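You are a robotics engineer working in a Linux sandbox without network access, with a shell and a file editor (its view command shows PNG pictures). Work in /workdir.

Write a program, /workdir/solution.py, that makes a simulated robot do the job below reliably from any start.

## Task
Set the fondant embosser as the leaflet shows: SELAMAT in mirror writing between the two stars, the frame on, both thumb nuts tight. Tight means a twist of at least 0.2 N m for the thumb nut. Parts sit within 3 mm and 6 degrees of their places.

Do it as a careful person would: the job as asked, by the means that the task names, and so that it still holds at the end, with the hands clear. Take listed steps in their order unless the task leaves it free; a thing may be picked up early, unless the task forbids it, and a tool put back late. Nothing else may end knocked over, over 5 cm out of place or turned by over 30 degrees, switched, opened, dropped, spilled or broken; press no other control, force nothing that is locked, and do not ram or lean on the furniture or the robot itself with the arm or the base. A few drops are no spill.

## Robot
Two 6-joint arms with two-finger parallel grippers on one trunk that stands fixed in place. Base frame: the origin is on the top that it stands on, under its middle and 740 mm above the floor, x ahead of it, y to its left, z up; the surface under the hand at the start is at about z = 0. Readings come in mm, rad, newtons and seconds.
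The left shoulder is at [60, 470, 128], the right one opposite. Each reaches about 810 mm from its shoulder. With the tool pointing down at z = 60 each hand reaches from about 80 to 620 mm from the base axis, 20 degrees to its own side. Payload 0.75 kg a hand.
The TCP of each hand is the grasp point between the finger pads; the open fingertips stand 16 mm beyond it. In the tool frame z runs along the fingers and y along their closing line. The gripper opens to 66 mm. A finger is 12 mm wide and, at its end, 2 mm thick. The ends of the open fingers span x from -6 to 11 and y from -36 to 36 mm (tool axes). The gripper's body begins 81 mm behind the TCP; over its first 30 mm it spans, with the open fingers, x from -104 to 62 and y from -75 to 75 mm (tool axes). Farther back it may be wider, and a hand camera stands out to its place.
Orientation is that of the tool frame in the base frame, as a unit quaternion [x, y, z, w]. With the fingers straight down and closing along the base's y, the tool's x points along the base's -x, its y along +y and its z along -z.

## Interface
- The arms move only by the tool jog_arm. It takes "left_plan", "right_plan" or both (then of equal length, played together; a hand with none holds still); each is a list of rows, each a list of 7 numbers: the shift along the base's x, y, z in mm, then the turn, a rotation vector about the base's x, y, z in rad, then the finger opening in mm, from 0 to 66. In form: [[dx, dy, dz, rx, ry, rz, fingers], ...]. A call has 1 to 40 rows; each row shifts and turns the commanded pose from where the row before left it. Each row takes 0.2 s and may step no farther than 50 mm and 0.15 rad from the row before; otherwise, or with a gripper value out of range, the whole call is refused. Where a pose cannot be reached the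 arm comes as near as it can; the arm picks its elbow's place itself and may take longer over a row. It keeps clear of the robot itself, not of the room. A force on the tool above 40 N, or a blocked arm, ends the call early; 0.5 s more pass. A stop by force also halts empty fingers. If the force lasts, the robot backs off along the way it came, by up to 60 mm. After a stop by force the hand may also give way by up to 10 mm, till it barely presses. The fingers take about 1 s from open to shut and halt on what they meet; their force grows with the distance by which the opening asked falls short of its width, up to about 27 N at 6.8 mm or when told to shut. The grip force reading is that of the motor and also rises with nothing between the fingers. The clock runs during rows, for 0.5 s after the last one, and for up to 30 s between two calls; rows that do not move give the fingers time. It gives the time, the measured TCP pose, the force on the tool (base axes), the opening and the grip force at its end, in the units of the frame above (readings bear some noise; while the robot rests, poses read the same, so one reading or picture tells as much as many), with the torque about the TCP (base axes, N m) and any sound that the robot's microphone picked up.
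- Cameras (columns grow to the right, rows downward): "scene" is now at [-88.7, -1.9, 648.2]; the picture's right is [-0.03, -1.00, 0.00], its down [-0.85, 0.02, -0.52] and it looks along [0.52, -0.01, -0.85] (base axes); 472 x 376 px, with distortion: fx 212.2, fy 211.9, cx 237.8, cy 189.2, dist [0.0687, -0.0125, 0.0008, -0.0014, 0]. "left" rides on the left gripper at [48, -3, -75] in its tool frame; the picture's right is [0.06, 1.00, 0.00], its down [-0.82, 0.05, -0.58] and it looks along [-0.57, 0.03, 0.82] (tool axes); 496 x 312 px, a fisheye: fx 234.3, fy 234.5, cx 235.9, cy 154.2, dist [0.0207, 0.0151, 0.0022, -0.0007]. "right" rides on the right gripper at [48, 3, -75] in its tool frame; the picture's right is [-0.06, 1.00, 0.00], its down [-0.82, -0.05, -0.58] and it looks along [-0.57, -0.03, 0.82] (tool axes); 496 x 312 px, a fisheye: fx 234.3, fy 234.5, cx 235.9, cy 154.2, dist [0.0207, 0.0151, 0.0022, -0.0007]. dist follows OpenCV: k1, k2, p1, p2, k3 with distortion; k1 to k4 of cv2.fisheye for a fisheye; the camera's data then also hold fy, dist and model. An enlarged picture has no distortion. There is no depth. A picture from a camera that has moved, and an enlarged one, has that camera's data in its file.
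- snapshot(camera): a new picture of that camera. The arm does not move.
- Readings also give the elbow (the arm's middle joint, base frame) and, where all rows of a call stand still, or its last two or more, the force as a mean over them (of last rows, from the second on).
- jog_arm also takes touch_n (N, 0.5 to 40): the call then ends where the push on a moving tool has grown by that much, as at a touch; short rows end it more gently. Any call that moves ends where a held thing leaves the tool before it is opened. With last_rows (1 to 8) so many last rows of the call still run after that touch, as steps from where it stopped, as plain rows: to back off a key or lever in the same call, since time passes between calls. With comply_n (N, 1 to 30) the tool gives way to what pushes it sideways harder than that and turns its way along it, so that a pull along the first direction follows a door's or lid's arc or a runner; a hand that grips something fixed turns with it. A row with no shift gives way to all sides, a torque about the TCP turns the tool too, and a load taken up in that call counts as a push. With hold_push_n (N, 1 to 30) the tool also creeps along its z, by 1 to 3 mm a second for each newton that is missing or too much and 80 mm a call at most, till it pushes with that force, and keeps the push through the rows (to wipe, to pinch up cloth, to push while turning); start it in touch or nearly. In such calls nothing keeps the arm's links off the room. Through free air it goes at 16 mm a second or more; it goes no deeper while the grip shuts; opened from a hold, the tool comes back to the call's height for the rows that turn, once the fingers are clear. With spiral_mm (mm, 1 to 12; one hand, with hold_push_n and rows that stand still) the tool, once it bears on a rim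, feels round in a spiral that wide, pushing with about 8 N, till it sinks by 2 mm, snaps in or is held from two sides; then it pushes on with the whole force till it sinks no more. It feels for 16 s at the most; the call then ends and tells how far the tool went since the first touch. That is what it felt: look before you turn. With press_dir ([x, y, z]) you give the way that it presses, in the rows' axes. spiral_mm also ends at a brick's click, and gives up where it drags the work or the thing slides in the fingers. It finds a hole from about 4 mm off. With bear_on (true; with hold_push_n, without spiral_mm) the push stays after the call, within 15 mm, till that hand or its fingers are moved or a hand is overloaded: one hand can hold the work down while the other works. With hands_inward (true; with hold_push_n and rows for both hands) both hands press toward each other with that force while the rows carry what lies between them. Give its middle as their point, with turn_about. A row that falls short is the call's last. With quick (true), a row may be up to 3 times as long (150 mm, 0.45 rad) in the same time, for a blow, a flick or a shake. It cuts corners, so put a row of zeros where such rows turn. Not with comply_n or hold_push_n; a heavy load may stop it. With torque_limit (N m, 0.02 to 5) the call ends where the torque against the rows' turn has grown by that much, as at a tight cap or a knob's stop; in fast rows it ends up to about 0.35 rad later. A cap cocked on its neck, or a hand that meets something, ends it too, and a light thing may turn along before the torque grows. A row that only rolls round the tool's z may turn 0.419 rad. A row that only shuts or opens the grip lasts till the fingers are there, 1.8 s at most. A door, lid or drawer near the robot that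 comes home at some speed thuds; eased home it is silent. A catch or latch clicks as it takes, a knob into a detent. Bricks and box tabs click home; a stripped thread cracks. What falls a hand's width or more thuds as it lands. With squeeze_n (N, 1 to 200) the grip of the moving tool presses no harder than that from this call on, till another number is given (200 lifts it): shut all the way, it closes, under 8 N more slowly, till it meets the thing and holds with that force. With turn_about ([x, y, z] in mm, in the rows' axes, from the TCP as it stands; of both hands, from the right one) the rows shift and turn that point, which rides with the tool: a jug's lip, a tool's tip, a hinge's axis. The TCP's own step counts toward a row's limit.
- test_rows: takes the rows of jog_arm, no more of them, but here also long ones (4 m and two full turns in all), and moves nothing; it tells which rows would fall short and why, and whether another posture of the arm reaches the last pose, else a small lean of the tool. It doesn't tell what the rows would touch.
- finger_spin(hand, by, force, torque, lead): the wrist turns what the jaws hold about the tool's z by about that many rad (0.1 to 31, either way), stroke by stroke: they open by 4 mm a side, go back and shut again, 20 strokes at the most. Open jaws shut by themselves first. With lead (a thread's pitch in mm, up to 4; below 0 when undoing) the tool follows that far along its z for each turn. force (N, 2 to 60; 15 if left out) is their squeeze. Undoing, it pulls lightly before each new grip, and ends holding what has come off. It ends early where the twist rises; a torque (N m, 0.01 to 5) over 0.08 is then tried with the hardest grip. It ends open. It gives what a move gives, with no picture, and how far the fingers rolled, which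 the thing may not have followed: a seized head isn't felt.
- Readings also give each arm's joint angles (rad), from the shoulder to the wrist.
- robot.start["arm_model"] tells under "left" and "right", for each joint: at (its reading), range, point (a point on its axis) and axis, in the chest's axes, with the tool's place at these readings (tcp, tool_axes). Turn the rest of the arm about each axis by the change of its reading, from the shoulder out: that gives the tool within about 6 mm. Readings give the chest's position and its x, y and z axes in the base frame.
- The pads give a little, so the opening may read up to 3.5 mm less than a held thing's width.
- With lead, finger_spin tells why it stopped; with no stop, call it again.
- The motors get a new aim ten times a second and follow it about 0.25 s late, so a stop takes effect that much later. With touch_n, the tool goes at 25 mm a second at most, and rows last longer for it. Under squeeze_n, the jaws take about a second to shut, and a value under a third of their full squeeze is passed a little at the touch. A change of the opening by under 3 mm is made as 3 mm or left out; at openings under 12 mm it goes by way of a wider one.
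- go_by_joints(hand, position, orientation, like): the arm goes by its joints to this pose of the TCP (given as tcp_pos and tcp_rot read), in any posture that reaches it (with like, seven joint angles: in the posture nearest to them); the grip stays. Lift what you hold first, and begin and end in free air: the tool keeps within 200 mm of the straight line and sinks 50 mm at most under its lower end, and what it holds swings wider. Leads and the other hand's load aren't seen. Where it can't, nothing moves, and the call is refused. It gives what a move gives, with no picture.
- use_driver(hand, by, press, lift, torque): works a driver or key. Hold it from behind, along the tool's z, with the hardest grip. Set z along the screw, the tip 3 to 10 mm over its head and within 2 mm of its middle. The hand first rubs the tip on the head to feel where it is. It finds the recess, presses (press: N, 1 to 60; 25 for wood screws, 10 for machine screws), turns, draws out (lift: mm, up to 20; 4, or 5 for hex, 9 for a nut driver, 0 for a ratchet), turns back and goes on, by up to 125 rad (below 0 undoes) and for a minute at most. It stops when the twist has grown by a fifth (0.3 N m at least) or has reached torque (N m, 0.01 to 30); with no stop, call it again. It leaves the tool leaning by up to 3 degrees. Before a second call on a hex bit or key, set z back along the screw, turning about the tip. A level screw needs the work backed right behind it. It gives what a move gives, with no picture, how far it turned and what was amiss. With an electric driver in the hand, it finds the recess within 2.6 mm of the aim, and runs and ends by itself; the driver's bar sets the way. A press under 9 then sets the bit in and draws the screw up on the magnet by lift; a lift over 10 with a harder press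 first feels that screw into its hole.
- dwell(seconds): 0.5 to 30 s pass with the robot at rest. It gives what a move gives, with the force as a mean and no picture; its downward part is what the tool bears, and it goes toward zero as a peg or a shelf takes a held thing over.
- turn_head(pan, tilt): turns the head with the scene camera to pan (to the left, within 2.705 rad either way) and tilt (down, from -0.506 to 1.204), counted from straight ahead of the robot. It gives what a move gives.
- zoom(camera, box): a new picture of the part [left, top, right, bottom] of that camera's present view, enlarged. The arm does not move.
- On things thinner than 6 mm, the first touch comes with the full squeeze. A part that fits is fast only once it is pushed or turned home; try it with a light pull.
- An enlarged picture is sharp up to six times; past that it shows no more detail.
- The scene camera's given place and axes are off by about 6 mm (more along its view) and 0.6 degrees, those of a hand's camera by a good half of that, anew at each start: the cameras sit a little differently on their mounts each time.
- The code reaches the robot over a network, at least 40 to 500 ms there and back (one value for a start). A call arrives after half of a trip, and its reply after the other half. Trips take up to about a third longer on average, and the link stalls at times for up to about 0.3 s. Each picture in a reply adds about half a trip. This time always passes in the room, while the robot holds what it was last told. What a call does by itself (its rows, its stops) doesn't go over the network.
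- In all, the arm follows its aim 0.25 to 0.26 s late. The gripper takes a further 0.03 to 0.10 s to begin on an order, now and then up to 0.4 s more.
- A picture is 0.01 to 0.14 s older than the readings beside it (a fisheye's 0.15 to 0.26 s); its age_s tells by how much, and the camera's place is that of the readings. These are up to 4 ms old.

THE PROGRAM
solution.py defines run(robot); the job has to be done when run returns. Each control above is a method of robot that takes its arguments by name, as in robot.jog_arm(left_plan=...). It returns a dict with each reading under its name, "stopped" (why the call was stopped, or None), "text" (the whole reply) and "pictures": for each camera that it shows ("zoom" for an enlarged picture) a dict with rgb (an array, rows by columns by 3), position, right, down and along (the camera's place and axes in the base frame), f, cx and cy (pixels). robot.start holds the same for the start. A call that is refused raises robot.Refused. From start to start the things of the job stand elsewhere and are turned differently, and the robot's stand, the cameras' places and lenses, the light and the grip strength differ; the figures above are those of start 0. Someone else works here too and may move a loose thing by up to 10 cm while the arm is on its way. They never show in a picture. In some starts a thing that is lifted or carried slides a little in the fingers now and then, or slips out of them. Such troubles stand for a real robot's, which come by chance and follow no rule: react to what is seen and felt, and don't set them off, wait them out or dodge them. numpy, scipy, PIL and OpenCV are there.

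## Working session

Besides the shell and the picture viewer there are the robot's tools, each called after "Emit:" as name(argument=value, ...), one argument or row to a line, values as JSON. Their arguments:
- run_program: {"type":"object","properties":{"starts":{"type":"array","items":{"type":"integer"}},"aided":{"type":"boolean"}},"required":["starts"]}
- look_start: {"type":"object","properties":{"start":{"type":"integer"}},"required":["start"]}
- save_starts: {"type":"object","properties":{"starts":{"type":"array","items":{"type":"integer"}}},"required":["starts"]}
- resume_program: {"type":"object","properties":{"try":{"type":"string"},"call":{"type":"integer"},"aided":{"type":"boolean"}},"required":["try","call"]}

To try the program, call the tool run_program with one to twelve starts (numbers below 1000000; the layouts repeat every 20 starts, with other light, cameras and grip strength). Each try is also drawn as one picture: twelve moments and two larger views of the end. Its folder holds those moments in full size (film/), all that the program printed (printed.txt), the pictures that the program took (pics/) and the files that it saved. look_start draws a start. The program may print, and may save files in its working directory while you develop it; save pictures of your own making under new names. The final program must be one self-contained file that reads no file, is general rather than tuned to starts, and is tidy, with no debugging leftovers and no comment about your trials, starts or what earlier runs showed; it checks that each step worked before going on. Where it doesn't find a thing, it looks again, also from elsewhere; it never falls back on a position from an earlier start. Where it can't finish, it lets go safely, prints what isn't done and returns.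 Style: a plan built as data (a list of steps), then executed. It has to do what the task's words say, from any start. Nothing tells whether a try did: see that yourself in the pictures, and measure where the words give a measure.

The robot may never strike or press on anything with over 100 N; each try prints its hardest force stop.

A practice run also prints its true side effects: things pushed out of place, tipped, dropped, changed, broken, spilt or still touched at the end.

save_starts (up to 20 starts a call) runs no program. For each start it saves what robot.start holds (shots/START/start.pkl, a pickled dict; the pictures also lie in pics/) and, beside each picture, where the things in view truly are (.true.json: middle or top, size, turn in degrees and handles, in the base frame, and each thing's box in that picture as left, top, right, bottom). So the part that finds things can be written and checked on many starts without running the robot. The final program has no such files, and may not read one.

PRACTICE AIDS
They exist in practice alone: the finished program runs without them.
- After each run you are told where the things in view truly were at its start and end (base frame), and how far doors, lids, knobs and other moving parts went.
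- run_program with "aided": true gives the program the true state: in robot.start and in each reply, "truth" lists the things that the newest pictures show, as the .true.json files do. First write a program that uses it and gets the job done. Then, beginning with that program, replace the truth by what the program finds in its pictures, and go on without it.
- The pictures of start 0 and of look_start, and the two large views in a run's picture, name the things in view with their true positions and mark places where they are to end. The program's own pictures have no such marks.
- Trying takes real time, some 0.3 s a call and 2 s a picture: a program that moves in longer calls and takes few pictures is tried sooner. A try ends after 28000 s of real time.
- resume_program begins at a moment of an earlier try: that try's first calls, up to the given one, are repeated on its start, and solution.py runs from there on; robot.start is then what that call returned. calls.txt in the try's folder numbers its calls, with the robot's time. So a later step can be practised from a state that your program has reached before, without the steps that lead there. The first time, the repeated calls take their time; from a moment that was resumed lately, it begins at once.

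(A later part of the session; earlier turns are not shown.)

Emit:
resume_program(
  try="015_start2",
  call=251,
  aided=true,
)

```text
start 2: the program ran to its end; ended at 643 s after 50 calls; force stops 0; side effects: none; picture: runs/018_start2/film.png
truly, at the start (base frame, mm): star tile middle [207.0, 235.0, 26.0], turned -110.0 degrees; letter t tile middle [203.0, -130.0, 26.0], turned -67.0 degrees; letter a tile middle [345.0, 225.0, 26.0], turned -87.0 degrees; letter m tile middle [345.0, -195.0, 26.0], turned -93.0 degrees; letter a tile middle [177.0, 8.0, 26.0], turned -79.0 degrees; letter l tile middle [213.0, -279.0, 26.0], turned 128.0 degrees; letter e tile middle [401.0, 367.0, 26.0], turned 108.0 degrees; letter s tile middle [281.0, 374.0, 26.0], turned -116.0 degrees; star tile middle [449.0, -349.0, 26.0], turned 142.0 degrees; clamp frame middle [425.0, 15.0, 28.0], turned -90.0 degrees; thumb nut middle [425.0, -195.0, 24.0], turned 180.0 degrees; thumb nut middle [428.0, -240.0, 24.0], turned 3.0 degrees; embosser bed middle [305.0, 15.0, 34.0], turned -90.0 degrees; embosser work board middle [325.0, 15.0, 12.0], turned -90.0 degrees; fondant embosser leaflet middle [605.0, 60.0, 133.0], turned -87.0 degrees
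truly, at the end (base frame, mm): star tile middle [305.0, 113.0, 38.0], turned -90.0 degrees; letter t tile middle [306.0, 88.0, 38.0], turned -90.0 degrees; letter a tile middle [305.0, 14.0, 38.0], turned -91.0 degrees; letter m tile middle [305.0, 39.0, 38.0], turned -90.0 degrees; letter a tile middle [306.0, 63.0, 38.0], turned -90.0 degrees; letter l tile middle [304.0, -10.0, 38.0], turned -90.0 degrees; letter e tile middle [305.0, -34.0, 38.0], turned -90.0 degrees; letter s tile middle [305.0, -59.0, 38.0], turned -90.0 degrees; star tile middle [304.0, -84.0, 38.0], turned -90.0 degrees; clamp frame middle [372.0, 13.0, 42.0], turned -142.0 degrees; thumb nut middle [425.0, -195.0, 24.0], turned 180.0 degrees; thumb nut middle [428.0, -240.0, 24.0], turned 3.0 degrees
seat the frame: the left arm stopped: stopped in row 16 (left hand): the held thing left the tool; the commanded pose is now the measured one
seat the frame: the part is not where it was
seat the frame: the part is not where it was
Not done: seat the frame; seat the left thumb nut; tighten the left thumb nut; seat the right thumb nut; tighten the right thumb nut; survey the finished embosser
calls 50 pictures 21 cpu 6
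```

```bash
cd /workdir; ls; wc -l src/*
```

```text
build.py
bundle.py
cal2.py
cal_arm.py
cal_bed.py
cal_tile.py
dev.py
kin.py
lib0.py
mont.py
pics
plot.py
runs
shots
solution.py
src
start0
tmp
v0.py
  109 src/a_geom.py
  190 src/b_shapes.py
  152 src/c_view.py
  254 src/d_arm.py
  241 src/e_world.py
   12 src/f_survey.py
  260 src/g_job.py
   42 src/z_debug.py
 1260 total
```

```bash
cd /workdir; cat src/a_geom.py src/b_shapes.py
```

```text
"""Sets the fondant embosser: nine tiles in the leaflet's order, the clamp frame, both thumb nuts.

Lengths are in mm and angles in rad. A pose is a 4 x 4 matrix.
"""
import collections
import copy
import functools
import itertools

import cv2
import numpy as np
from scipy.spatial.transform import Rotation

X, Y, Z = np.eye(3)


# ---------------------------------------------------------------- geometry

def turn(vector):
    return cv2.Rodrigues(np.array(vector, float))[0]


def turn_of(matrix):
    return Rotation.from_matrix(matrix[:3, :3]).as_rotvec()


def pose(axes=None, at=(0, 0, 0)):
    T = np.eye(4)
    if axes is not None:
        T[:3, :3] = axes
    T[:3, 3] = at
    return T


def flat(x, y, z, yaw=0.0):
    return pose(turn(yaw * Z), (x, y, z))


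def inv(T):
    return pose(T[:3, :3].T, -T[:3, :3].T @ T[:3, 3])


def apply(T, points):
    return np.asarray(points, float) @ T[:3, :3].T + T[:3, 3]


def moved(T, step):
    """The pose shifted by step[:3] and turned about its own origin by step[3:], in the outer axes."""
    step = np.r_[step, np.zeros(6 - len(step))]
    return pose(turn(step[3:]) @ T[:3, :3], T[:3, 3] + step[:3])


def raised(T, height):
    return moved(T, (0, 0, height))


def step_between(A, B):
    return np.r_[B[:3, 3] - A[:3, 3], turn_of(B[:3, :3] @ A[:3, :3].T)]


def norm(v):
    return float(np.linalg.norm(v))


def unit(v):
    return np.asarray(v, float) / np.linalg.norm(v, axis=-1, keepdims=True)


def wrap(angle):
    return (angle + np.pi) % (2 * np.pi) - np.pi


def yaw_of(T):
    return float(np.arctan2(T[1, 0] - T[0, 1], T[0, 0] + T[1, 1]))


def tilt_of(T):
    return float(np.arccos(np.clip(T[2, 2], -1, 1)))


def corners(box):
    return np.array(list(itertools.product(*zip(*box))), float)


def spread(shift, rise, tilt, yaw):
    """The covariance of a step, from how far a pose may be off sideways, up, in tilt and in yaw."""
    return np.diag(np.square([shift, shift, rise, tilt, tilt, yaw]))


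def carried(cov, lever):
    """The covariance of a step, taken over to a point that lies by the lever from the first."""
    A = np.eye(6)
    A[:3, 3:] = np.cross(np.eye(3), lever).T
    return A @ cov @ A.T


def box_gap(points, box):
    """How far each point lies outside the box (low corner, high corner); below 0 inside it."""
    out = np.maximum(np.subtract(box[0], points), np.subtract(points, box[1]))
    return np.linalg.norm(np.maximum(out, 0), axis=-1) + np.minimum(out.max(-1), 0)


def ray_hits_box(eye, points, box, margin=0.2):
    """Which of the points the box hides from the eye."""
    ray = points - eye
    ray = np.where(np.abs(ray) < 1e-9, 1e-9, ray)
    a, b = (np.add(box[0], margin) - eye) / ray, (np.subtract(box[1], margin) - eye) / ray
    enter, leave = np.minimum(a, b).max(1), np.maximum(a, b).min(1)
    return (enter < leave) & (enter < 1) & (leave > 0)
# ---------------------------------------------------------------- what the parts look like

TEXT = "SELAMAT"
ROW = f"*{TEXT[::-1]}*"
BOARD_TOP = 14.0
PITCH, POCKET_FLOOR, PLATE_TOP = 24.6, 12.0, 16.0
STUD_Y, STUD_TOP = 138.4, 41.0
FOOT_TOP, BODY_TOP, GLYPH_TOP, STROKE = 5.0, 20.8, 24.5, 1.39
FRAME_TOP, NUT_TOP = 8.0, 20.0

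S_HALF = [(6.4, 5.5), (9, 3.05), (9, -3.05), (5.8, -5.5), (1.8, -4.3)]
GLYPHS = {
    "T": [[(9, 6.15), (9, -6.15)], [(9, 0), (-9, 0)]],
    "A": [[(-9, 6.5), (9, 0), (-9, -6.5)], [(-3.15, 4.39), (-3.15, -4.39)]],
    "M": [[(-9, 6.2), (9, 6.2), (-2.6, 0), (9, -6.2), (-9, -6.2)]],
    "L": [[(9, -4.6), (-9, -4.6), (-9, 5.7)]],
    "E": [[(9, 5.1), (9, -5.2), (-9, -5.2), (-9, 5.1)], [(0, -5.2), (0, 2.6)]],
    "S": [S_HALF + [(-x, -y) for x, y in S_HALF[::-1]]],
    "*": [[(6.73, 0), (-6.73, 0)], [(3.37, 5.83), (-3.37, -5.83)], [(3.37, -5.83), (-3.37, 5.83)]],
}


class Shape:
    """A part's edges and its solid boxes.

    An edge sample holds a point, the edge's direction, the normals of the two faces that meet there, whether it
    shows only as an outline, and the radius with which it is rounded.
    """

    def __init__(self, spacing, rounding=0.0):
        self.spacing, self.rounding, self.boxes, self.edges = spacing, rounding, [], np.zeros((0, 14))

    def line(self, a, b, face, other, outline=False, spacing=None):
        a, b = np.array(a, float), np.array(b, float)
        count = max(1, round(norm(b - a) / (spacing or self.spacing)))
        self.add([np.r_[a + (b - a) * (0.05 + 0.9 * (k + 0.5) / count), unit(b - a), face, other, outline]
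                  for k in range(count)])

    def add(self, samples):
        self.edges = np.vstack([self.edges, *(np.r_[s, self.rounding * (s[6:9] @ s[9:12] < 0.5)] for s in samples)])

    def rect(self, box, z, up, out):
        """The box's rim at height z, between a face that looks up (1) or down and sides that look out (1) or in."""
        (x0, y0, _), (x1, y1, _) = box
        for a, b, side in (((x0, y0), (x1, y0), -Y), ((x0, y1), (x1, y1), Y), ((x0, y0), (x0, y1), -X),
                           ((x1, y0), (x1, y1), X)):
            self.line((*a, z), (*b, z), up * Z if up else out * side, out * side)

    def block(self, x, y, low, high, stands=False):
        box = ((-x, -y, low), (x, y, high))
        self.rect(box, high, 1, 1)
        self.rect(box, low, 0 if stands else -1, 1)
        for s, t in itertools.product((-1, 1), repeat=2):
            self.line((s * x, t * y, low), (s * x, t * y, high), s * X, t * Y)
        return box

    def ring(self, y, z, radius, up, out, count):
        for a in np.arange(count) * 2 * np.pi / count:
            side = turn(a * Z) @ X
            self.add([np.r_[radius * side + (0, y, z), np.cross(Z, side), up * Z if up else out * side, out * side, 0]])

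    def barrel(self, y, low, high, radius):
        for a in np.arange(24) * np.pi / 12:
            left, side, right = (turn((a + k * np.pi / 24) * Z) @ X for k in (-1, 0, 1))
            self.line(radius * side + (0, y, low), radius * side + (0, y, high), left, right, True, 2.5)

    def hidden(self, eye, points):
        return np.any([ray_hits_box(eye, points, box) for box in self.boxes] + [np.zeros(len(points), bool)], 0)

    def facing(self, eye):
        """The edge samples that can be seen from the eye, which is given in the part's own axes."""
        sight = unit(eye - self.edges[:, :3])
        one, other = ((sight * self.edges[:, k:k + 3]).sum(1) for k in (6, 9))
        edges, parts = self.edges.copy(), np.where(one * other < 0, np.abs([other, one]), 1)[..., None]
        bulge = unit(parts[0] * edges[:, 6:9] + parts[1] * edges[:, 9:12])
        edges[:, :3] += edges[:, 13:] * (bulge - edges[:, 6:9] - edges[:, 9:12])
        shown = np.where(edges[:, 12] > 0, one * other < 0, np.maximum(one, other) > 0.03)
        shown[shown] = ~self.hidden(eye, self.edges[shown, :3])
        return edges[shown]


class TileShape(Shape):
    """The origin is under the foot's middle, x runs toward the glyph's head."""

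    def __init__(self, glyph):
        super().__init__(2.5, 1.05)
        self.boxes = [self.block(17, 10.5, 0, FOOT_TOP - 0.15)]
        self.rounding = 1.65
        self.boxes += [self.block(13, 10.45, FOOT_TOP - 0.15, BODY_TOP)]
        self.rounding, self.bounds = 0, ((-17, -10, 0), (17, 10, GLYPH_TOP))
        self.strokes = 1.01 * np.array([line[k:k + 2] for line in GLYPHS.get(glyph, []) for k in range(len(line) - 1)])
        self.ink = np.zeros((300, 300), np.uint8)
        for a, b in self.strokes:
            cv2.line(self.ink, *(tuple(np.round(p * 10 + 150).astype(int).tolist()) for p in (a, b)), 1,
                     round(20 * STROKE) - 4)
            along = unit(np.r_[b - a, 0])
            side = np.cross(Z, along)
            rim = [(p, s * side) for p in np.linspace(a, b, 2 + round(norm(b - a) / 3)) for s in (-1, 1)]
            rim += [(p, turn(u * Z) @ along * s) for p, s in ((a, -1), (b, 1)) for u in (-0.6, 0.6)]
            self.add([np.r_[np.r_[p, z] + STROKE * out, np.cross(Z, out), face, out, 0]
                      for p, out in rim for z, face in ((GLYPH_TOP, Z), (BODY_TOP, out))])
        self.edges = self.edges[~self.inked(self.edges[:, :3], 0.1)]

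    def inked(self, points, extra=0.0):
        cell = np.clip(np.round(points[..., :2] * 10 + 150).astype(int), 0, 299)
        level = np.abs(points[..., 2] - (BODY_TOP + GLYPH_TOP) / 2) < (GLYPH_TOP - BODY_TOP) / 2 + extra
        return level & (self.ink[cell[..., 1], cell[..., 0]] > 0)

    def hidden(self, eye, points):
        rays = points + unit(eye - points) * np.array([0.6, 1.3, 2.2, 3.3, 4.8, 6.8, 9.3, 12])[:, None, None]
        return super().hidden(eye, points) | self.inked(rays).any(0)


def bed_shape():
    """The origin is under the bed's middle; its FRONT label lies toward -x."""
    bed = Shape(4.0)
    bed.bounds = ((-40, -160, 0), (40, 160, PLATE_TOP))
    bed.rect(((-38.5, -30, 0), (-29.8, 30, 0)), POCKET_FLOOR, 1, 1)
    bed.rounding, bed.boxes = 1.35, [((-39.7, -160, 0), (39.7, 160, POCKET_FLOOR))]
    bed.rect(bed.boxes[0], POCKET_FLOOR, 1, 1)
    bed.rounding = 0.75
    bed.block(28.2, 155.7, POCKET_FLOOR, PLATE_TOP + 0.1, True)
    walls = [-155.5]
    for y in np.arange(-4, 5) * PITCH:
        pocket = ((-17.7, y - 10.65, 0), (17.7, y + 10.65, 0))
        bed.rect(pocket, PLATE_TOP + 0.1, 1, -1)
        bed.rect(pocket, POCKET_FLOOR - 0.15, 0, -1)
        walls += [y - 10.65, y + 10.65]
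    spans = [(-28, 28, a, b) for a, b in np.reshape(walls + [155.5], (-1, 2))]
    spans += [(-28, -17.7, -155.5, 155.5), (17.7, 28, -155.5, 155.5)]
    bed.boxes += [((x0, y0, POCKET_FLOOR - 1), (x1, y1, PLATE_TOP)) for x0, x1, y0, y1 in spans]
    for y in (-STUD_Y, STUD_Y):
        bed.barrel(y, PLATE_TOP + 2, STUD_TOP - 1, 3.0)
    return bed


def set_bed_shape():
    """The bed with all its tiles, whose tops show through the frame's window."""
    bed = bed_shape()
    for k, glyph in enumerate(ROW):
        tile, at = TILES[glyph], np.array([0, (4 - k) * PITCH, POCKET_FLOOR])
        tops = tile.edges[(tile.edges[:, 2] >= BODY_TOP) & (tile.edges[:, 8] == 1)]
        bed.edges = np.vstack([bed.edges, tops[::2] + np.r_[at, np.zeros(11)]])
        bed.boxes += [box + at for box in tile.boxes]
    return bed


def frame_shape():
    frame = Shape(4.0)
    frame.bounds = frame.block(26, 155, 0, FRAME_TOP)
    window = ((-14, -109.5, 0), (14, 109.5, 0))
    frame.rect(window, FRAME_TOP, 1, -1)
    frame.rect(window, 0, 0, -1)
    for y in (-STUD_Y, STUD_Y):
        frame.ring(y, FRAME_TOP, 3.6, 1, -1, 12)
    spans = [(-26, -14, -155, 155), (14, 26, -155, 155), (-26, 26, -155, -109.5), (-26, 26, 109.5, 155)]
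    frame.boxes = [((x0, y0, 0), (x1, y1, FRAME_TOP)) for x0, x1, y0, y1 in spans]
    return frame


def nut_shape():
    nut = Shape(2.5)
    nut.bounds = ((-13.5, -13.5, 0), (13.5, 13.5, NUT_TOP))
    nut.ring(0, NUT_TOP, 13.1, 1, 1, 48)
    nut.ring(0, NUT_TOP, 3.15, 1, -1, 24)
    nut.ring(0, 8, 13.1, -1, 1, 48)
    nut.barrel(0, 8, NUT_TOP, 13.3)
    nut.boxes = [((-9, -9, 8), (9, 9, NUT_TOP))]
    return nut


def fingertip_shape(opening):
    """The fingertips' outline as the hand's camera sees it, in the tool's axes."""
    tips = Shape(0.6)
    for s in (-1, 1):
        line = [(x, s * (opening / 2 + y), z) for x, y, z in
                ((10.8, 5.0, 5.5), (8.74, 0.07, 16.17), (-1.55, 0, 15.82), (-7.5, 1.65, -0.8))]
        for a, b in zip(line, line[1:]):
            tips.line(a, b, -Z, -Z)
    return tips


def finger_points(opening, depths=(0, 5, 10, 16, 24, 34, 48, 64, 80, 97)):
    """For each finger, points on its edges at these distances from its tip, in the tool's axes."""
    return [np.array([(x, s * (opening / 2 + y), 16 - d) for d in depths for y in (0, 2 + 0.36 * d)
                      for x in np.linspace(-1.6 - 0.36 * d, 8.8 + 0.2 * d, 3)]) for s in (-1, 1)]


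TILES = {glyph: TileShape(glyph) for glyph in [*GLYPHS, "?"]}
SHAPES = {**TILES, "bed": bed_shape(), "set bed": set_bed_shape(), "frame": frame_shape(), "nut": nut_shape()}
```

```bash
cd /workdir; cat src/c_view.py
```

```text
# ---------------------------------------------------------------- finding a shape's pose in a picture

Fit = collections.namedtuple("Fit", "pose share cov")


def camera_pose(picture):
    axes = Rotation.from_matrix(np.c_[picture["right"], picture["down"], picture["along"]]).as_matrix()
    return pose(axes, picture["position"])


def zoom_box(picture, points, least):
    """The part of a camera's whole view that shows these points, which are given in the camera's axes."""
    ray = points[:, :2] / np.maximum(points[:, 2:], 1)
    r = np.linalg.norm(ray, axis=1, keepdims=True) + 1e-9
    k = picture["dist"]
    if picture["model"] == "fisheye":
        bent = np.arctan(r) * np.polyval([k[3], k[2], k[1], k[0], 1], np.arctan(r) ** 2)
    else:
        bent = r * np.polyval([k[1], k[0], 1], np.minimum(r * r, 3))
    size = np.array(picture["rgb"].shape[1::-1])
    pixels = np.clip(ray / r * bent * (picture["f"], picture["fy"]) + (picture["cx"], picture["cy"]), 0, size)
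    low, high = pixels.min(0), pixels.max(0)
    half = np.minimum(np.maximum(high - low, least), size) / 2
    middle = np.clip((low + high) / 2, half, size - half)
    return [int(v) for v in np.r_[middle - half, middle + half]]


class View:
    """An enlarged picture, with the best knowledge of where its camera stood."""

    def __init__(self, picture, camera):
        self.rgb, self.camera = picture["rgb"], camera
        self.f, self.centre = picture["f"], np.array([picture["cx"], picture["cy"]])
        self.size = np.array(self.rgb.shape[1::-1])
        self.image = cv2.GaussianBlur(self.rgb.astype(np.float32) + 14, (0, 0), 0.7)
        self.covered, self.blocks = np.zeros(self.rgb.shape[:2], np.uint8), []

    def project(self, points):
        p = apply(inv(self.camera), points)
        return self.f * p[..., :2] / np.maximum(p[..., 2:], 1) + self.centre

    def on_level(self, pixels, z):
        """The points at height z that these pixels show."""
        rays = np.c_[(np.reshape(pixels, (-1, 2)) - self.centre) / self.f, np.ones(np.size(pixels) // 2)]
        rays = rays @ self.camera[:3, :3].T
        return self.camera[:3, 3] + rays * (z - self.camera[2, 3]) / rays[:, 2:]

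    def paint(self, canvas, points, value):
        points = points[apply(inv(self.camera), points)[:, 2] > 10]
        if len(points) > 2:
            hull = cv2.convexHull(np.round(np.clip(self.project(points), -2000, 2000) * 8).astype(np.int32))
            cv2.fillConvexPoly(canvas, hull, value, shift=3)

    def behind(self, blocks, fingers=()):
        """This view without what the blocks (each a pose and a box) and the fingers (each a set of points) hide."""
        view = copy.copy(self)
        view.covered, view.blocks = self.covered.copy(), self.blocks + list(blocks)
        for points in fingers:
            self.paint(view.covered, points, 1)
        return view

    def edges_of(self, shape, T):
        """For the shape's edges in view: their pixels, their normals, and how a step of the pose moves them."""
        edges = shape.facing(apply(inv(T), self.camera[:3, 3]))
        points = apply(T, edges[:, :3])
        pixels = self.project(points)
        cell = np.clip(pixels, 0, self.size - 1).astype(int)
        shown = (pixels > 4).all(1) & (pixels < self.size - 5).all(1) & (self.covered[cell[:, 1], cell[:, 0]] == 0)
        for place, box in self.blocks:
            shown &= ~ray_hits_box(apply(inv(place), self.camera[:3, 3]), apply(inv(place), points), box, -0.5)
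        edges, points, pixels = edges[shown], points[shown], pixels[shown]
        by_shift = np.stack([self.project(points + 0.01 * axis) - pixels for axis in (X, Y, Z)], 2) / 0.01
        along = unit((by_shift @ (edges[:, 3:6] @ T[:3, :3].T)[..., None])[..., 0] + 1e-9)
        by_turn = np.cross((points - T[:3, 3])[:, None], by_shift)
        return pixels, np.c_[along[:, 1], -along[:, 0]], np.concatenate([by_shift, by_turn], 2)

    def edges_near(self, pixels, normals, reach):
        """The offsets and strengths of the picture's clearest edges along each normal."""
        out, aside = np.arange(-reach - 4, reach + 5), np.linspace(-2.5, 2.5, 5)
        grid = (pixels[:, None, None] + out[:, None, None] * normals[:, None, None]
                + aside[:, None] * (normals[:, ::-1] * (-1, 1))[:, None, None])
        grid = grid.reshape(len(pixels), -1, 2).astype(np.float32)
        profile = cv2.remap(self.image, grid[..., 0], grid[..., 1], cv2.INTER_LINEAR, borderMode=cv2.BORDER_REPLICATE)
        profile = profile.reshape(len(pixels), len(out), len(aside), 3).mean(2)
        profile /= profile.mean(1, keepdims=True)
        slope = np.linalg.norm(profile[:, 2:] - profile[:, :-2], axis=2) / 2
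        before, here, after = slope[:, 2:-4], slope[:, 3:-3], slope[:, 4:-2]
        sharp = (here - 0.7 * np.minimum(slope[:, :-6], slope[:, 6:])) / profile[:, 4:-4].mean(2)
        sharp = np.maximum(sharp - 0.003, 0)
        peak = (here >= before) & (here > after)
        strength = peak * sharp / (sharp + 0.03)
        offset = out[4:-4] + peak * 0.5 * (before - after) / np.minimum(before - 2 * here + after, -1e-6)
        best = np.argsort(-strength, axis=1)[:, :max(3, reach // 2)]
        return np.take_along_axis(offset, best, 1), np.take_along_axis(strength, best, 1)

    def edge_maps(self):
        """For eight directions of the normal: how clear an edge lies near each pixel."""
        across, down = (cv2.Sobel(np.log(self.image), -1, *d, scale=1 / 8) for d in ((1, 0), (0, 1)))
        slopes = [np.linalg.norm(across * np.cos(a) + down * np.sin(a), axis=2) for a in np.arange(8) * np.pi / 8]
        maps = []
        for k, slope in enumerate(slopes):
            clear = np.maximum(slope - 1.5 * slopes[k - 4] - 0.7 * cv2.blur(slope, (7, 7)), 0).astype(np.float32)
            maps.append(cv2.GaussianBlur(cv2.dilate(clear / (clear + 0.03), np.ones((3, 3))), (0, 0), 1.5))
        return np.array(maps)

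    def guesses(self, shape, T, cov, keep):
        """The poses round T whose edges fall best on the picture's, each with its score."""
        pixels, normals, moves = self.edges_of(shape, T)
        if len(pixels) < 15:
            return []
        some = np.linspace(0, len(pixels) - 1, min(len(pixels), 120)).astype(int)
        pixels, normals, moves = pixels[some], normals[some], moves[some] @ np.linalg.cholesky(cov)
        ways = np.round(np.arctan2(normals[:, 1], normals[:, 0]) * 8 / np.pi).astype(int) % 8
        across = np.einsum("na,nak->nk", normals, moves)
        widths, axes = np.linalg.svd(across / np.sqrt(len(some)), full_matrices=False)[1:]
        count = int(np.clip(4 * np.prod(np.maximum(1, widths)), 50, 40000))
        draws = np.random.default_rng(0).normal(size=(count, 6)) * np.clip(widths, 0.01, 1.2) @ axes
        at = np.clip(pixels.ravel() + draws @ moves.reshape(-1, 6).T + 0.5, 0, np.tile(self.size - 1, len(some)))
        at = at.astype(int)
        scores = self.edge_maps[ways, at[:, 1::2], at[:, ::2]].mean(1) - 0.002 * (draws ** 2).sum(1)
        found = []
        while len(found) < keep and scores.max() > 0:
            best = scores.argmax()
            found.append((scores[best], moved(T, np.linalg.cholesky(cov) @ draws[best])))
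            scores[np.linalg.norm((draws - draws[best]) @ axes.T * widths, axis=1) < 4] = -1
        return found

    def refine(self, shape, T, expected, cov):
        """Draws the pose onto the picture's edges; the share tells how much of the shape found an edge."""
        belief, known, share = np.linalg.inv(cov), np.zeros((6, 6)), 0.0
        for reach, widths in ((10, (4, 3, 2.2)), (6, (2, 1.5, 1.2)), (4, (1.0, 0.8, 0.8))):
            pixels, normals, moves = self.edges_of(shape, T)
            if len(pixels) < 15:
                return Fit(expected, 0.0, cov)
            across = np.einsum("na,nak->nk", normals, moves)
            offsets, strengths = self.edges_near(pixels, normals, reach)
            step, pull = np.zeros(6), belief @ step_between(T, expected)
            for width in np.repeat(widths, 2):
                weights = strengths * np.exp(-0.5 * ((offsets - (across @ step)[:, None]) / width) ** 2)
                weights /= weights.sum(1, keepdims=True) + 0.15
                trust = 0.15 / width ** 2
                known = trust * (across.T * weights.sum(1)) @ across
                step = np.linalg.solve(known + belief, trust * across.T @ (weights * offsets).sum(1) + pull)
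                share = float(weights.sum(1).mean())
            T = moved(T, step)
        return Fit(T, share, np.linalg.inv(known + belief))

    def fit(self, shape, expected, cov, tries=4):
        """The shape's pose, sought as far round the expected one as the covariance allows."""
        starts = [expected] + [T for _, T in self.guesses(shape, expected, cov, tries)]
        return max((self.refine(shape, T, expected, cov) for T in starts), key=lambda fit: fit.share)
```

```bash
cd /workdir; cat src/d_arm.py
```

```text
# ---------------------------------------------------------------- an arm with soft joints and untrue readings

JOINTS = [0, 1, 3, 4, 5, 6]
SHOULDER, ELBOW, WRIST, ROLL = 1, 2, 4, 5
PLAY = np.array([2.3, 0, 5, 1.1, 2.3, 2.2]) / 1000
SCATTER = np.array([1.5, 2.5, 3.5, 1.8, 2.5, 2.2]) / 1000
SAG = np.r_[0, 0, -7, 0, 0, 0, 4.6e-5, 2.5e-5, 4.5e-5, np.zeros(6)]
SAG_COV = np.diag(np.square(np.r_[2, 2, 5, 0.02, 0.02, 0.01, 5e-6, 5e-6, 5e-6, SCATTER]))
FAULT_COV = np.diag(np.square([6, 6, 2] + [0.04] * 6 + [1.5] * 3 + [0.007] * 3))
WOBBLE = spread(0.7, 0.7, 0.005, 0.005)
WIDE_BOX = [106, 50, 366, 230]


class Trouble(Exception):
    """A step did not go as planned."""


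class Arm:
    """Moves one hand and keeps track of where it truly is.

    Each joint comes to rest short of its aim, so the aim is given a lead. The lead is learnt on the way; it is made
    of an offset of the commanded pose, the sag of shoulder and elbow, friction, and a rest that changes with posture.
    The readings are off by a fault: a shift of the base, an offset of each joint, a shift and turn of the tool.
    The fault is learnt from sights of the bed.
    """

    def __init__(self, robot, side):
        start = robot.start
        model = start["arm_model"][side]
        chest = pose(np.array(start["chest axes"]).T, start["chest position"])
        self.robot, self.side, self.lens = robot, side, start["pictures"][side]
        self.zero, self.limits = np.array(model["at"])[JOINTS], np.array(model["range"])[JOINTS]
        self.pivots = apply(chest, model["point"])[JOINTS]
        self.axes = unit(np.array(model["axis"])[JOINTS] @ chest[:3, :3].T)
        self.end = chest @ pose(Rotation.from_matrix(np.array(model["tool_axes"]).T).as_matrix(), model["tcp"])
        self.fault, self.fault_cov, self.sights, self.mount = np.zeros(15), FAULT_COV, [], np.eye(4)
        self.read(start)
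        self.aim, self.sag, self.sag_cov, self.opening = self.q, SAG, SAG_COV, 66.0
        self.eye = inv(self.model(self.q)[0]) @ camera_pose(self.lens)

    # kinematics

    def model(self, q):
        """The tool's pose at these joint angles, and its step for a turn of each joint."""
        R, at, axes, pivots = np.eye(3), np.zeros(3), [], []
        for axis, pivot, angle in zip(self.axes, self.pivots, q - self.zero):
            axes.append(R @ axis)
            pivots.append(R @ pivot + at)
            R = R @ turn(axis * angle)
            at = pivots[-1] - R @ pivot
        T = pose(R, at) @ self.end
        return T, np.hstack([np.cross(axes, T[:3, 3] - pivots), axes]).T

    def solve(self, T, q):
        for _ in range(25):
            here, moves = self.model(q)
            change = np.linalg.lstsq(moves, step_between(here, T), rcond=None)[0]
            q = q + change / max(1, np.abs(change).max() / 0.5)
            if np.abs(change).max() < 1e-5:
                return q
        return None

    def tool_at(self, q):
        T = self.model(q + self.fault[3:9])[0] @ pose(turn(self.fault[12:]), self.fault[9:12])
        return moved(T, self.fault[:3])

    @property
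    def tool(self):
        return self.tool_at(self.q)

    def joints_for(self, T, near=None):
        """The joint readings at which the tool truly has this pose, or None if it is out of reach."""
        T = moved(T, -self.fault[:3]) @ inv(pose(turn(self.fault[12:]), self.fault[9:12]))
        if near is None:
            out, now = T[:3, 3] - 200 * T[:3, 2] - self.pivots[0], self.pivots[4] - self.pivots[0]
            near = np.array([self.zero[0] + self.axes[0, 2] * wrap(np.arctan2(*out[1::-1]) - np.arctan2(*now[1::-1])),
                             0.2, 1.25, 0, 1.7, 0])
            near[5] = yaw_of(inv(self.model(near)[0]) @ T)
        q = self.solve(T, near)
        if q is None:
            return None
        q = wrap(q - self.fault[3:9])
        return q if self.leeway(q) > 0.04 and q[ELBOW] > 0.25 and q[WRIST] > 0.15 else None

    def leeway(self, q):
        return min((q - self.limits[:, 0]).min(), (self.limits[:, 1] - q).min())

    # learning the fault

    def fault_moves(self, q):
        T, moves = self.model(q + self.fault[3:9])
        return np.hstack([np.eye(6)[:, :3], moves, np.kron(np.eye(2), T[:3, :3])])

    def doubt(self, point):
        """How far a thing at this point may seem to be off, seen from the hand."""
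        moves = self.fault_moves(self.q)
        return carried(2 * (moves @ self.fault_cov @ moves.T + WOBBLE), point - self.tool[:3, 3])

    def learn(self, fit, true_pose):
        lever = self.tool[:3, 3] - fit.pose[:3, 3]
        seen_from = true_pose @ inv(fit.pose) @ self.tool
        self.sights = [s for s in self.sights if np.abs(s[0] - self.q).max() > 0.06]
        self.sights.append((self.q, seen_from, np.linalg.inv(carried(fit.cov, lever) + WOBBLE)))
        for _ in range(3):
            known = np.linalg.inv(FAULT_COV)
            pull = -known @ self.fault
            for q, tool, weight in self.sights:
                moves = self.fault_moves(q)
                known = known + moves.T @ weight @ moves
                pull = pull + moves.T @ weight @ step_between(self.tool_at(q), tool)
            self.fault_cov = np.linalg.inv(known)
            self.fault = self.fault + self.fault_cov @ pull

    # looking

    def look(self, points=None):
        """An enlarged picture of the points, or else of all round the fingertips."""
        box = WIDE_BOX
        if points is not None:
            box = zoom_box(self.lens, apply(inv(self.tool @ self.mount @ self.eye), points), 110)
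        picture = self.robot.zoom(camera=self.side, box=box)["pictures"]["zoom"]
        return View(picture, self.tool @ self.mount @ inv(self.model(self.q)[0]) @ camera_pose(picture))

    def fingers(self):
        return [apply(self.tool, finger) for finger in finger_points(self.width + 1.5, (-1, 16, 40, 70))]

    def find_fingertips(self, view):
        """Tells from the fingertips in the picture how the camera sits on the hand."""
        fit = view.fit(fingertip_shape(self.width), self.tool, spread(3, 3.5, 0.004, 0.005))
        note("tips", self.side, fit.share, step_between(self.tool, fit.pose))  # DBG
        if fit.share > 0.7:
            self.mount = inv(fit.pose) @ self.tool @ self.mount
        return fit.share > 0.7

    # moving

    def read(self, reply):
        q = np.array(reply[f"{self.side}_joint angles"])[JOINTS]
        T, moves = self.model(q)
        self.q = q + np.linalg.pinv(moves[:3]) @ (reply[f"{self.side}_tcp_pos"] - T[:3, 3])
        self.width = reply[f"{self.side}_gripper_width"]

    def order(self, control, **arguments):
        """Calls a control that moves the hand. After a stop the aim is no longer where it was sent."""
        reply = getattr(self.robot, control)(**arguments)
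        self.read(reply)
        if reply["stopped"] or control != "jog_arm":
            self.aim, self.sag, self.sag_cov = self.q, np.r_[np.zeros(6), self.sag[6:]], SAG_COV
        return reply

    def send(self, aims, rest=2):
        rows, last = [], self.model(self.aim)[0]
        for T in (self.model(q)[0] for q in aims):
            step, last = step_between(last, T), T
            parts = 1 + int(max(norm(step[:3]) / 48, norm(step[3:]) / 0.145))
            rows += [[*(step / parts).tolist(), self.opening]] * parts
        rows += [[0.0] * 6 + [self.opening]] * rest
        self.aim = aims[-1] if len(aims) else self.aim
        for first in range(0, len(rows), 40):
            reply = self.order("jog_arm", **{f"{self.side}_plan": rows[first:first + 40]})
            if reply["stopped"]:
                raise Trouble(f"the {self.side} arm stopped: {reply['stopped']}")

    def lead_terms(self, q, way):
        """How each unknown adds to the lead of joints that have come to q this way (1 or -1 for each)."""
        T, moves = self.model(q)
        lever = moves[2] - 100 * np.cross(moves[3:].T, T[:3, 2])[:, 2]
        offset = np.linalg.pinv(moves)
        return np.c_[offset[:, :3], offset[:, 3:] @ T[:3, :3], np.diag(lever)[:, 1:3],
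                     np.diag(way * np.abs(lever))[:, SHOULDER], np.eye(6)]

    def follow(self, path, free=True):
        """Takes the joints along the path. In free air, where they come to rest tells more about their lead."""
        kept = np.r_[np.ones(9), np.full(6, np.exp(-0.1 - norm(path[-1] - self.q) / 0.5))]
        self.sag, self.sag_cov = kept * self.sag, np.outer(kept, kept) * self.sag_cov + (1 - kept ** 2) * SAG_COV
        before = self.q  # DBG
        mark, lead, way, aims = self.q, self.aim - self.q, np.zeros(6), []
        for q in path:
            going = np.abs(q - mark) > 0.0003
            way, mark = np.where(going, np.sign(q - mark), way), np.where(going, q, mark)
            aims.append(q + np.where(way != 0, self.lead_terms(q, way) @ self.sag + way * PLAY, lead))
        if len(aims) == 1:
            aims = [self.aim + part * (aims[0] - self.aim) for part in (0.55, 0.85, 1)]
        self.send(aims)
        record("move", self.side, before, path[-1], way, self.aim, self.q, self.sag, len(path), free)  # DBG
        if free:
            terms = self.lead_terms(path[-1], way)[way != 0]
            doubt = terms @ self.sag_cov @ terms.T + np.diag(SCATTER[way != 0] ** 2)
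            gain = self.sag_cov @ terms.T @ np.linalg.inv(doubt)
            self.sag = self.sag + gain @ (path[-1] - self.q)[way != 0]
            self.sag_cov = self.sag_cov - gain @ terms @ self.sag_cov

    def line(self, start, T, stride):
        """Joint angles that take the tool from the start angles to the pose, or near it, in a straight line."""
        near = start if np.abs(step_between(self.tool_at(start), T)[3:]).max() < 0.5 else None
        for _ in range(12):
            goal = self.joints_for(T, near)
            if goal is not None:
                break
            T = moved(T, 4 * unit((self.pivots[0] - T[:3, 3]) * (1, 1, 0)))
        else:
            raise Trouble(f"the {self.side} arm can't reach its place")
        origin = self.tool_at(start)[:3, 3]
        count = 1 + int(1.5 * max(norm(T[:3, 3] - origin) / stride, np.abs(goal - start).max() / 0.16))
        path = []
        for t in (0.5 - 0.5 * np.cos(np.pi * (k + 1) / count) for k in range(count)):
            blend = start + t * (goal - start)
            q = self.joints_for(pose(self.tool_at(blend)[:3, :3], origin + t * (T[:3, 3] - origin)), blend)
            path.append(blend if q is None else q)
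        return path

    def goto(self, *poses, stride=40, free=True):
        path = [self.q]
        for T in poses:
            path += self.line(path[-1], T, stride)
        self.follow(path[1:], free)

    def settle(self, goal, part, slack, above=0.0, tries=7):
        """Nudges the part (a pose in the tool's axes) to where the shoulder alone would lower it onto the goal.

        A joint that moves lands a little off, so only those are moved that gain more than they scatter.
        The slack is what is good enough: sideways, in height, in tilt and in yaw.
        """
        weights = 1 / np.array(slack)[[0, 0, 1, 2, 2, 3]]
        for _ in range(tries):
            here = self.tool @ part
            moves = self.model(self.q + self.fault[3:9])[1]
            moves[:3] += np.cross(moves[3:].T, here[:3, 3] - self.tool[:3, 3]).T
            miss, options = step_between(here, goal), []
            for chosen in itertools.product((0, 1), repeat=5):
                used = np.insert(chosen, SHOULDER, 1).astype(bool)
                A = weights[:, None] * moves * used
                change = np.linalg.lstsq(A, weights * miss, rcond=None)[0] * used
                left = norm(weights * miss - A @ change)
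                options.append((left ** 2 + 0.5 * np.sum(np.delete(A * SCATTER, SHOULDER, 1) ** 2), left, change))
            change = np.zeros(6) if options[0][1] < 1 else min(options[1:], key=lambda option: option[0])[2]
            change[SHOULDER] = 0
            rise = miss[2] + above - moves[2] @ change
            if abs(rise) > slack[1]:
                change[SHOULDER] = rise / moves[2, SHOULDER]
            if not change.any():
                break
            self.follow([self.q + change])
        note("  settle", _, options[0][1], step_between(self.tool @ part, goal))  # DBG

    def lower(self, depth):
        """Lowers the tool with the shoulder alone; what it meets on the way is pressed only lightly."""
        change = np.eye(6)[SHOULDER] * -depth / self.model(self.q)[1][2, SHOULDER]
        count = 3 + int(abs(depth) / 3)
        self.follow([self.q + change * (k + 1) / count for k in range(count)], free=False)

    def grip(self, opening):
        self.opening = float(opening)
        self.send([], rest=3)
```

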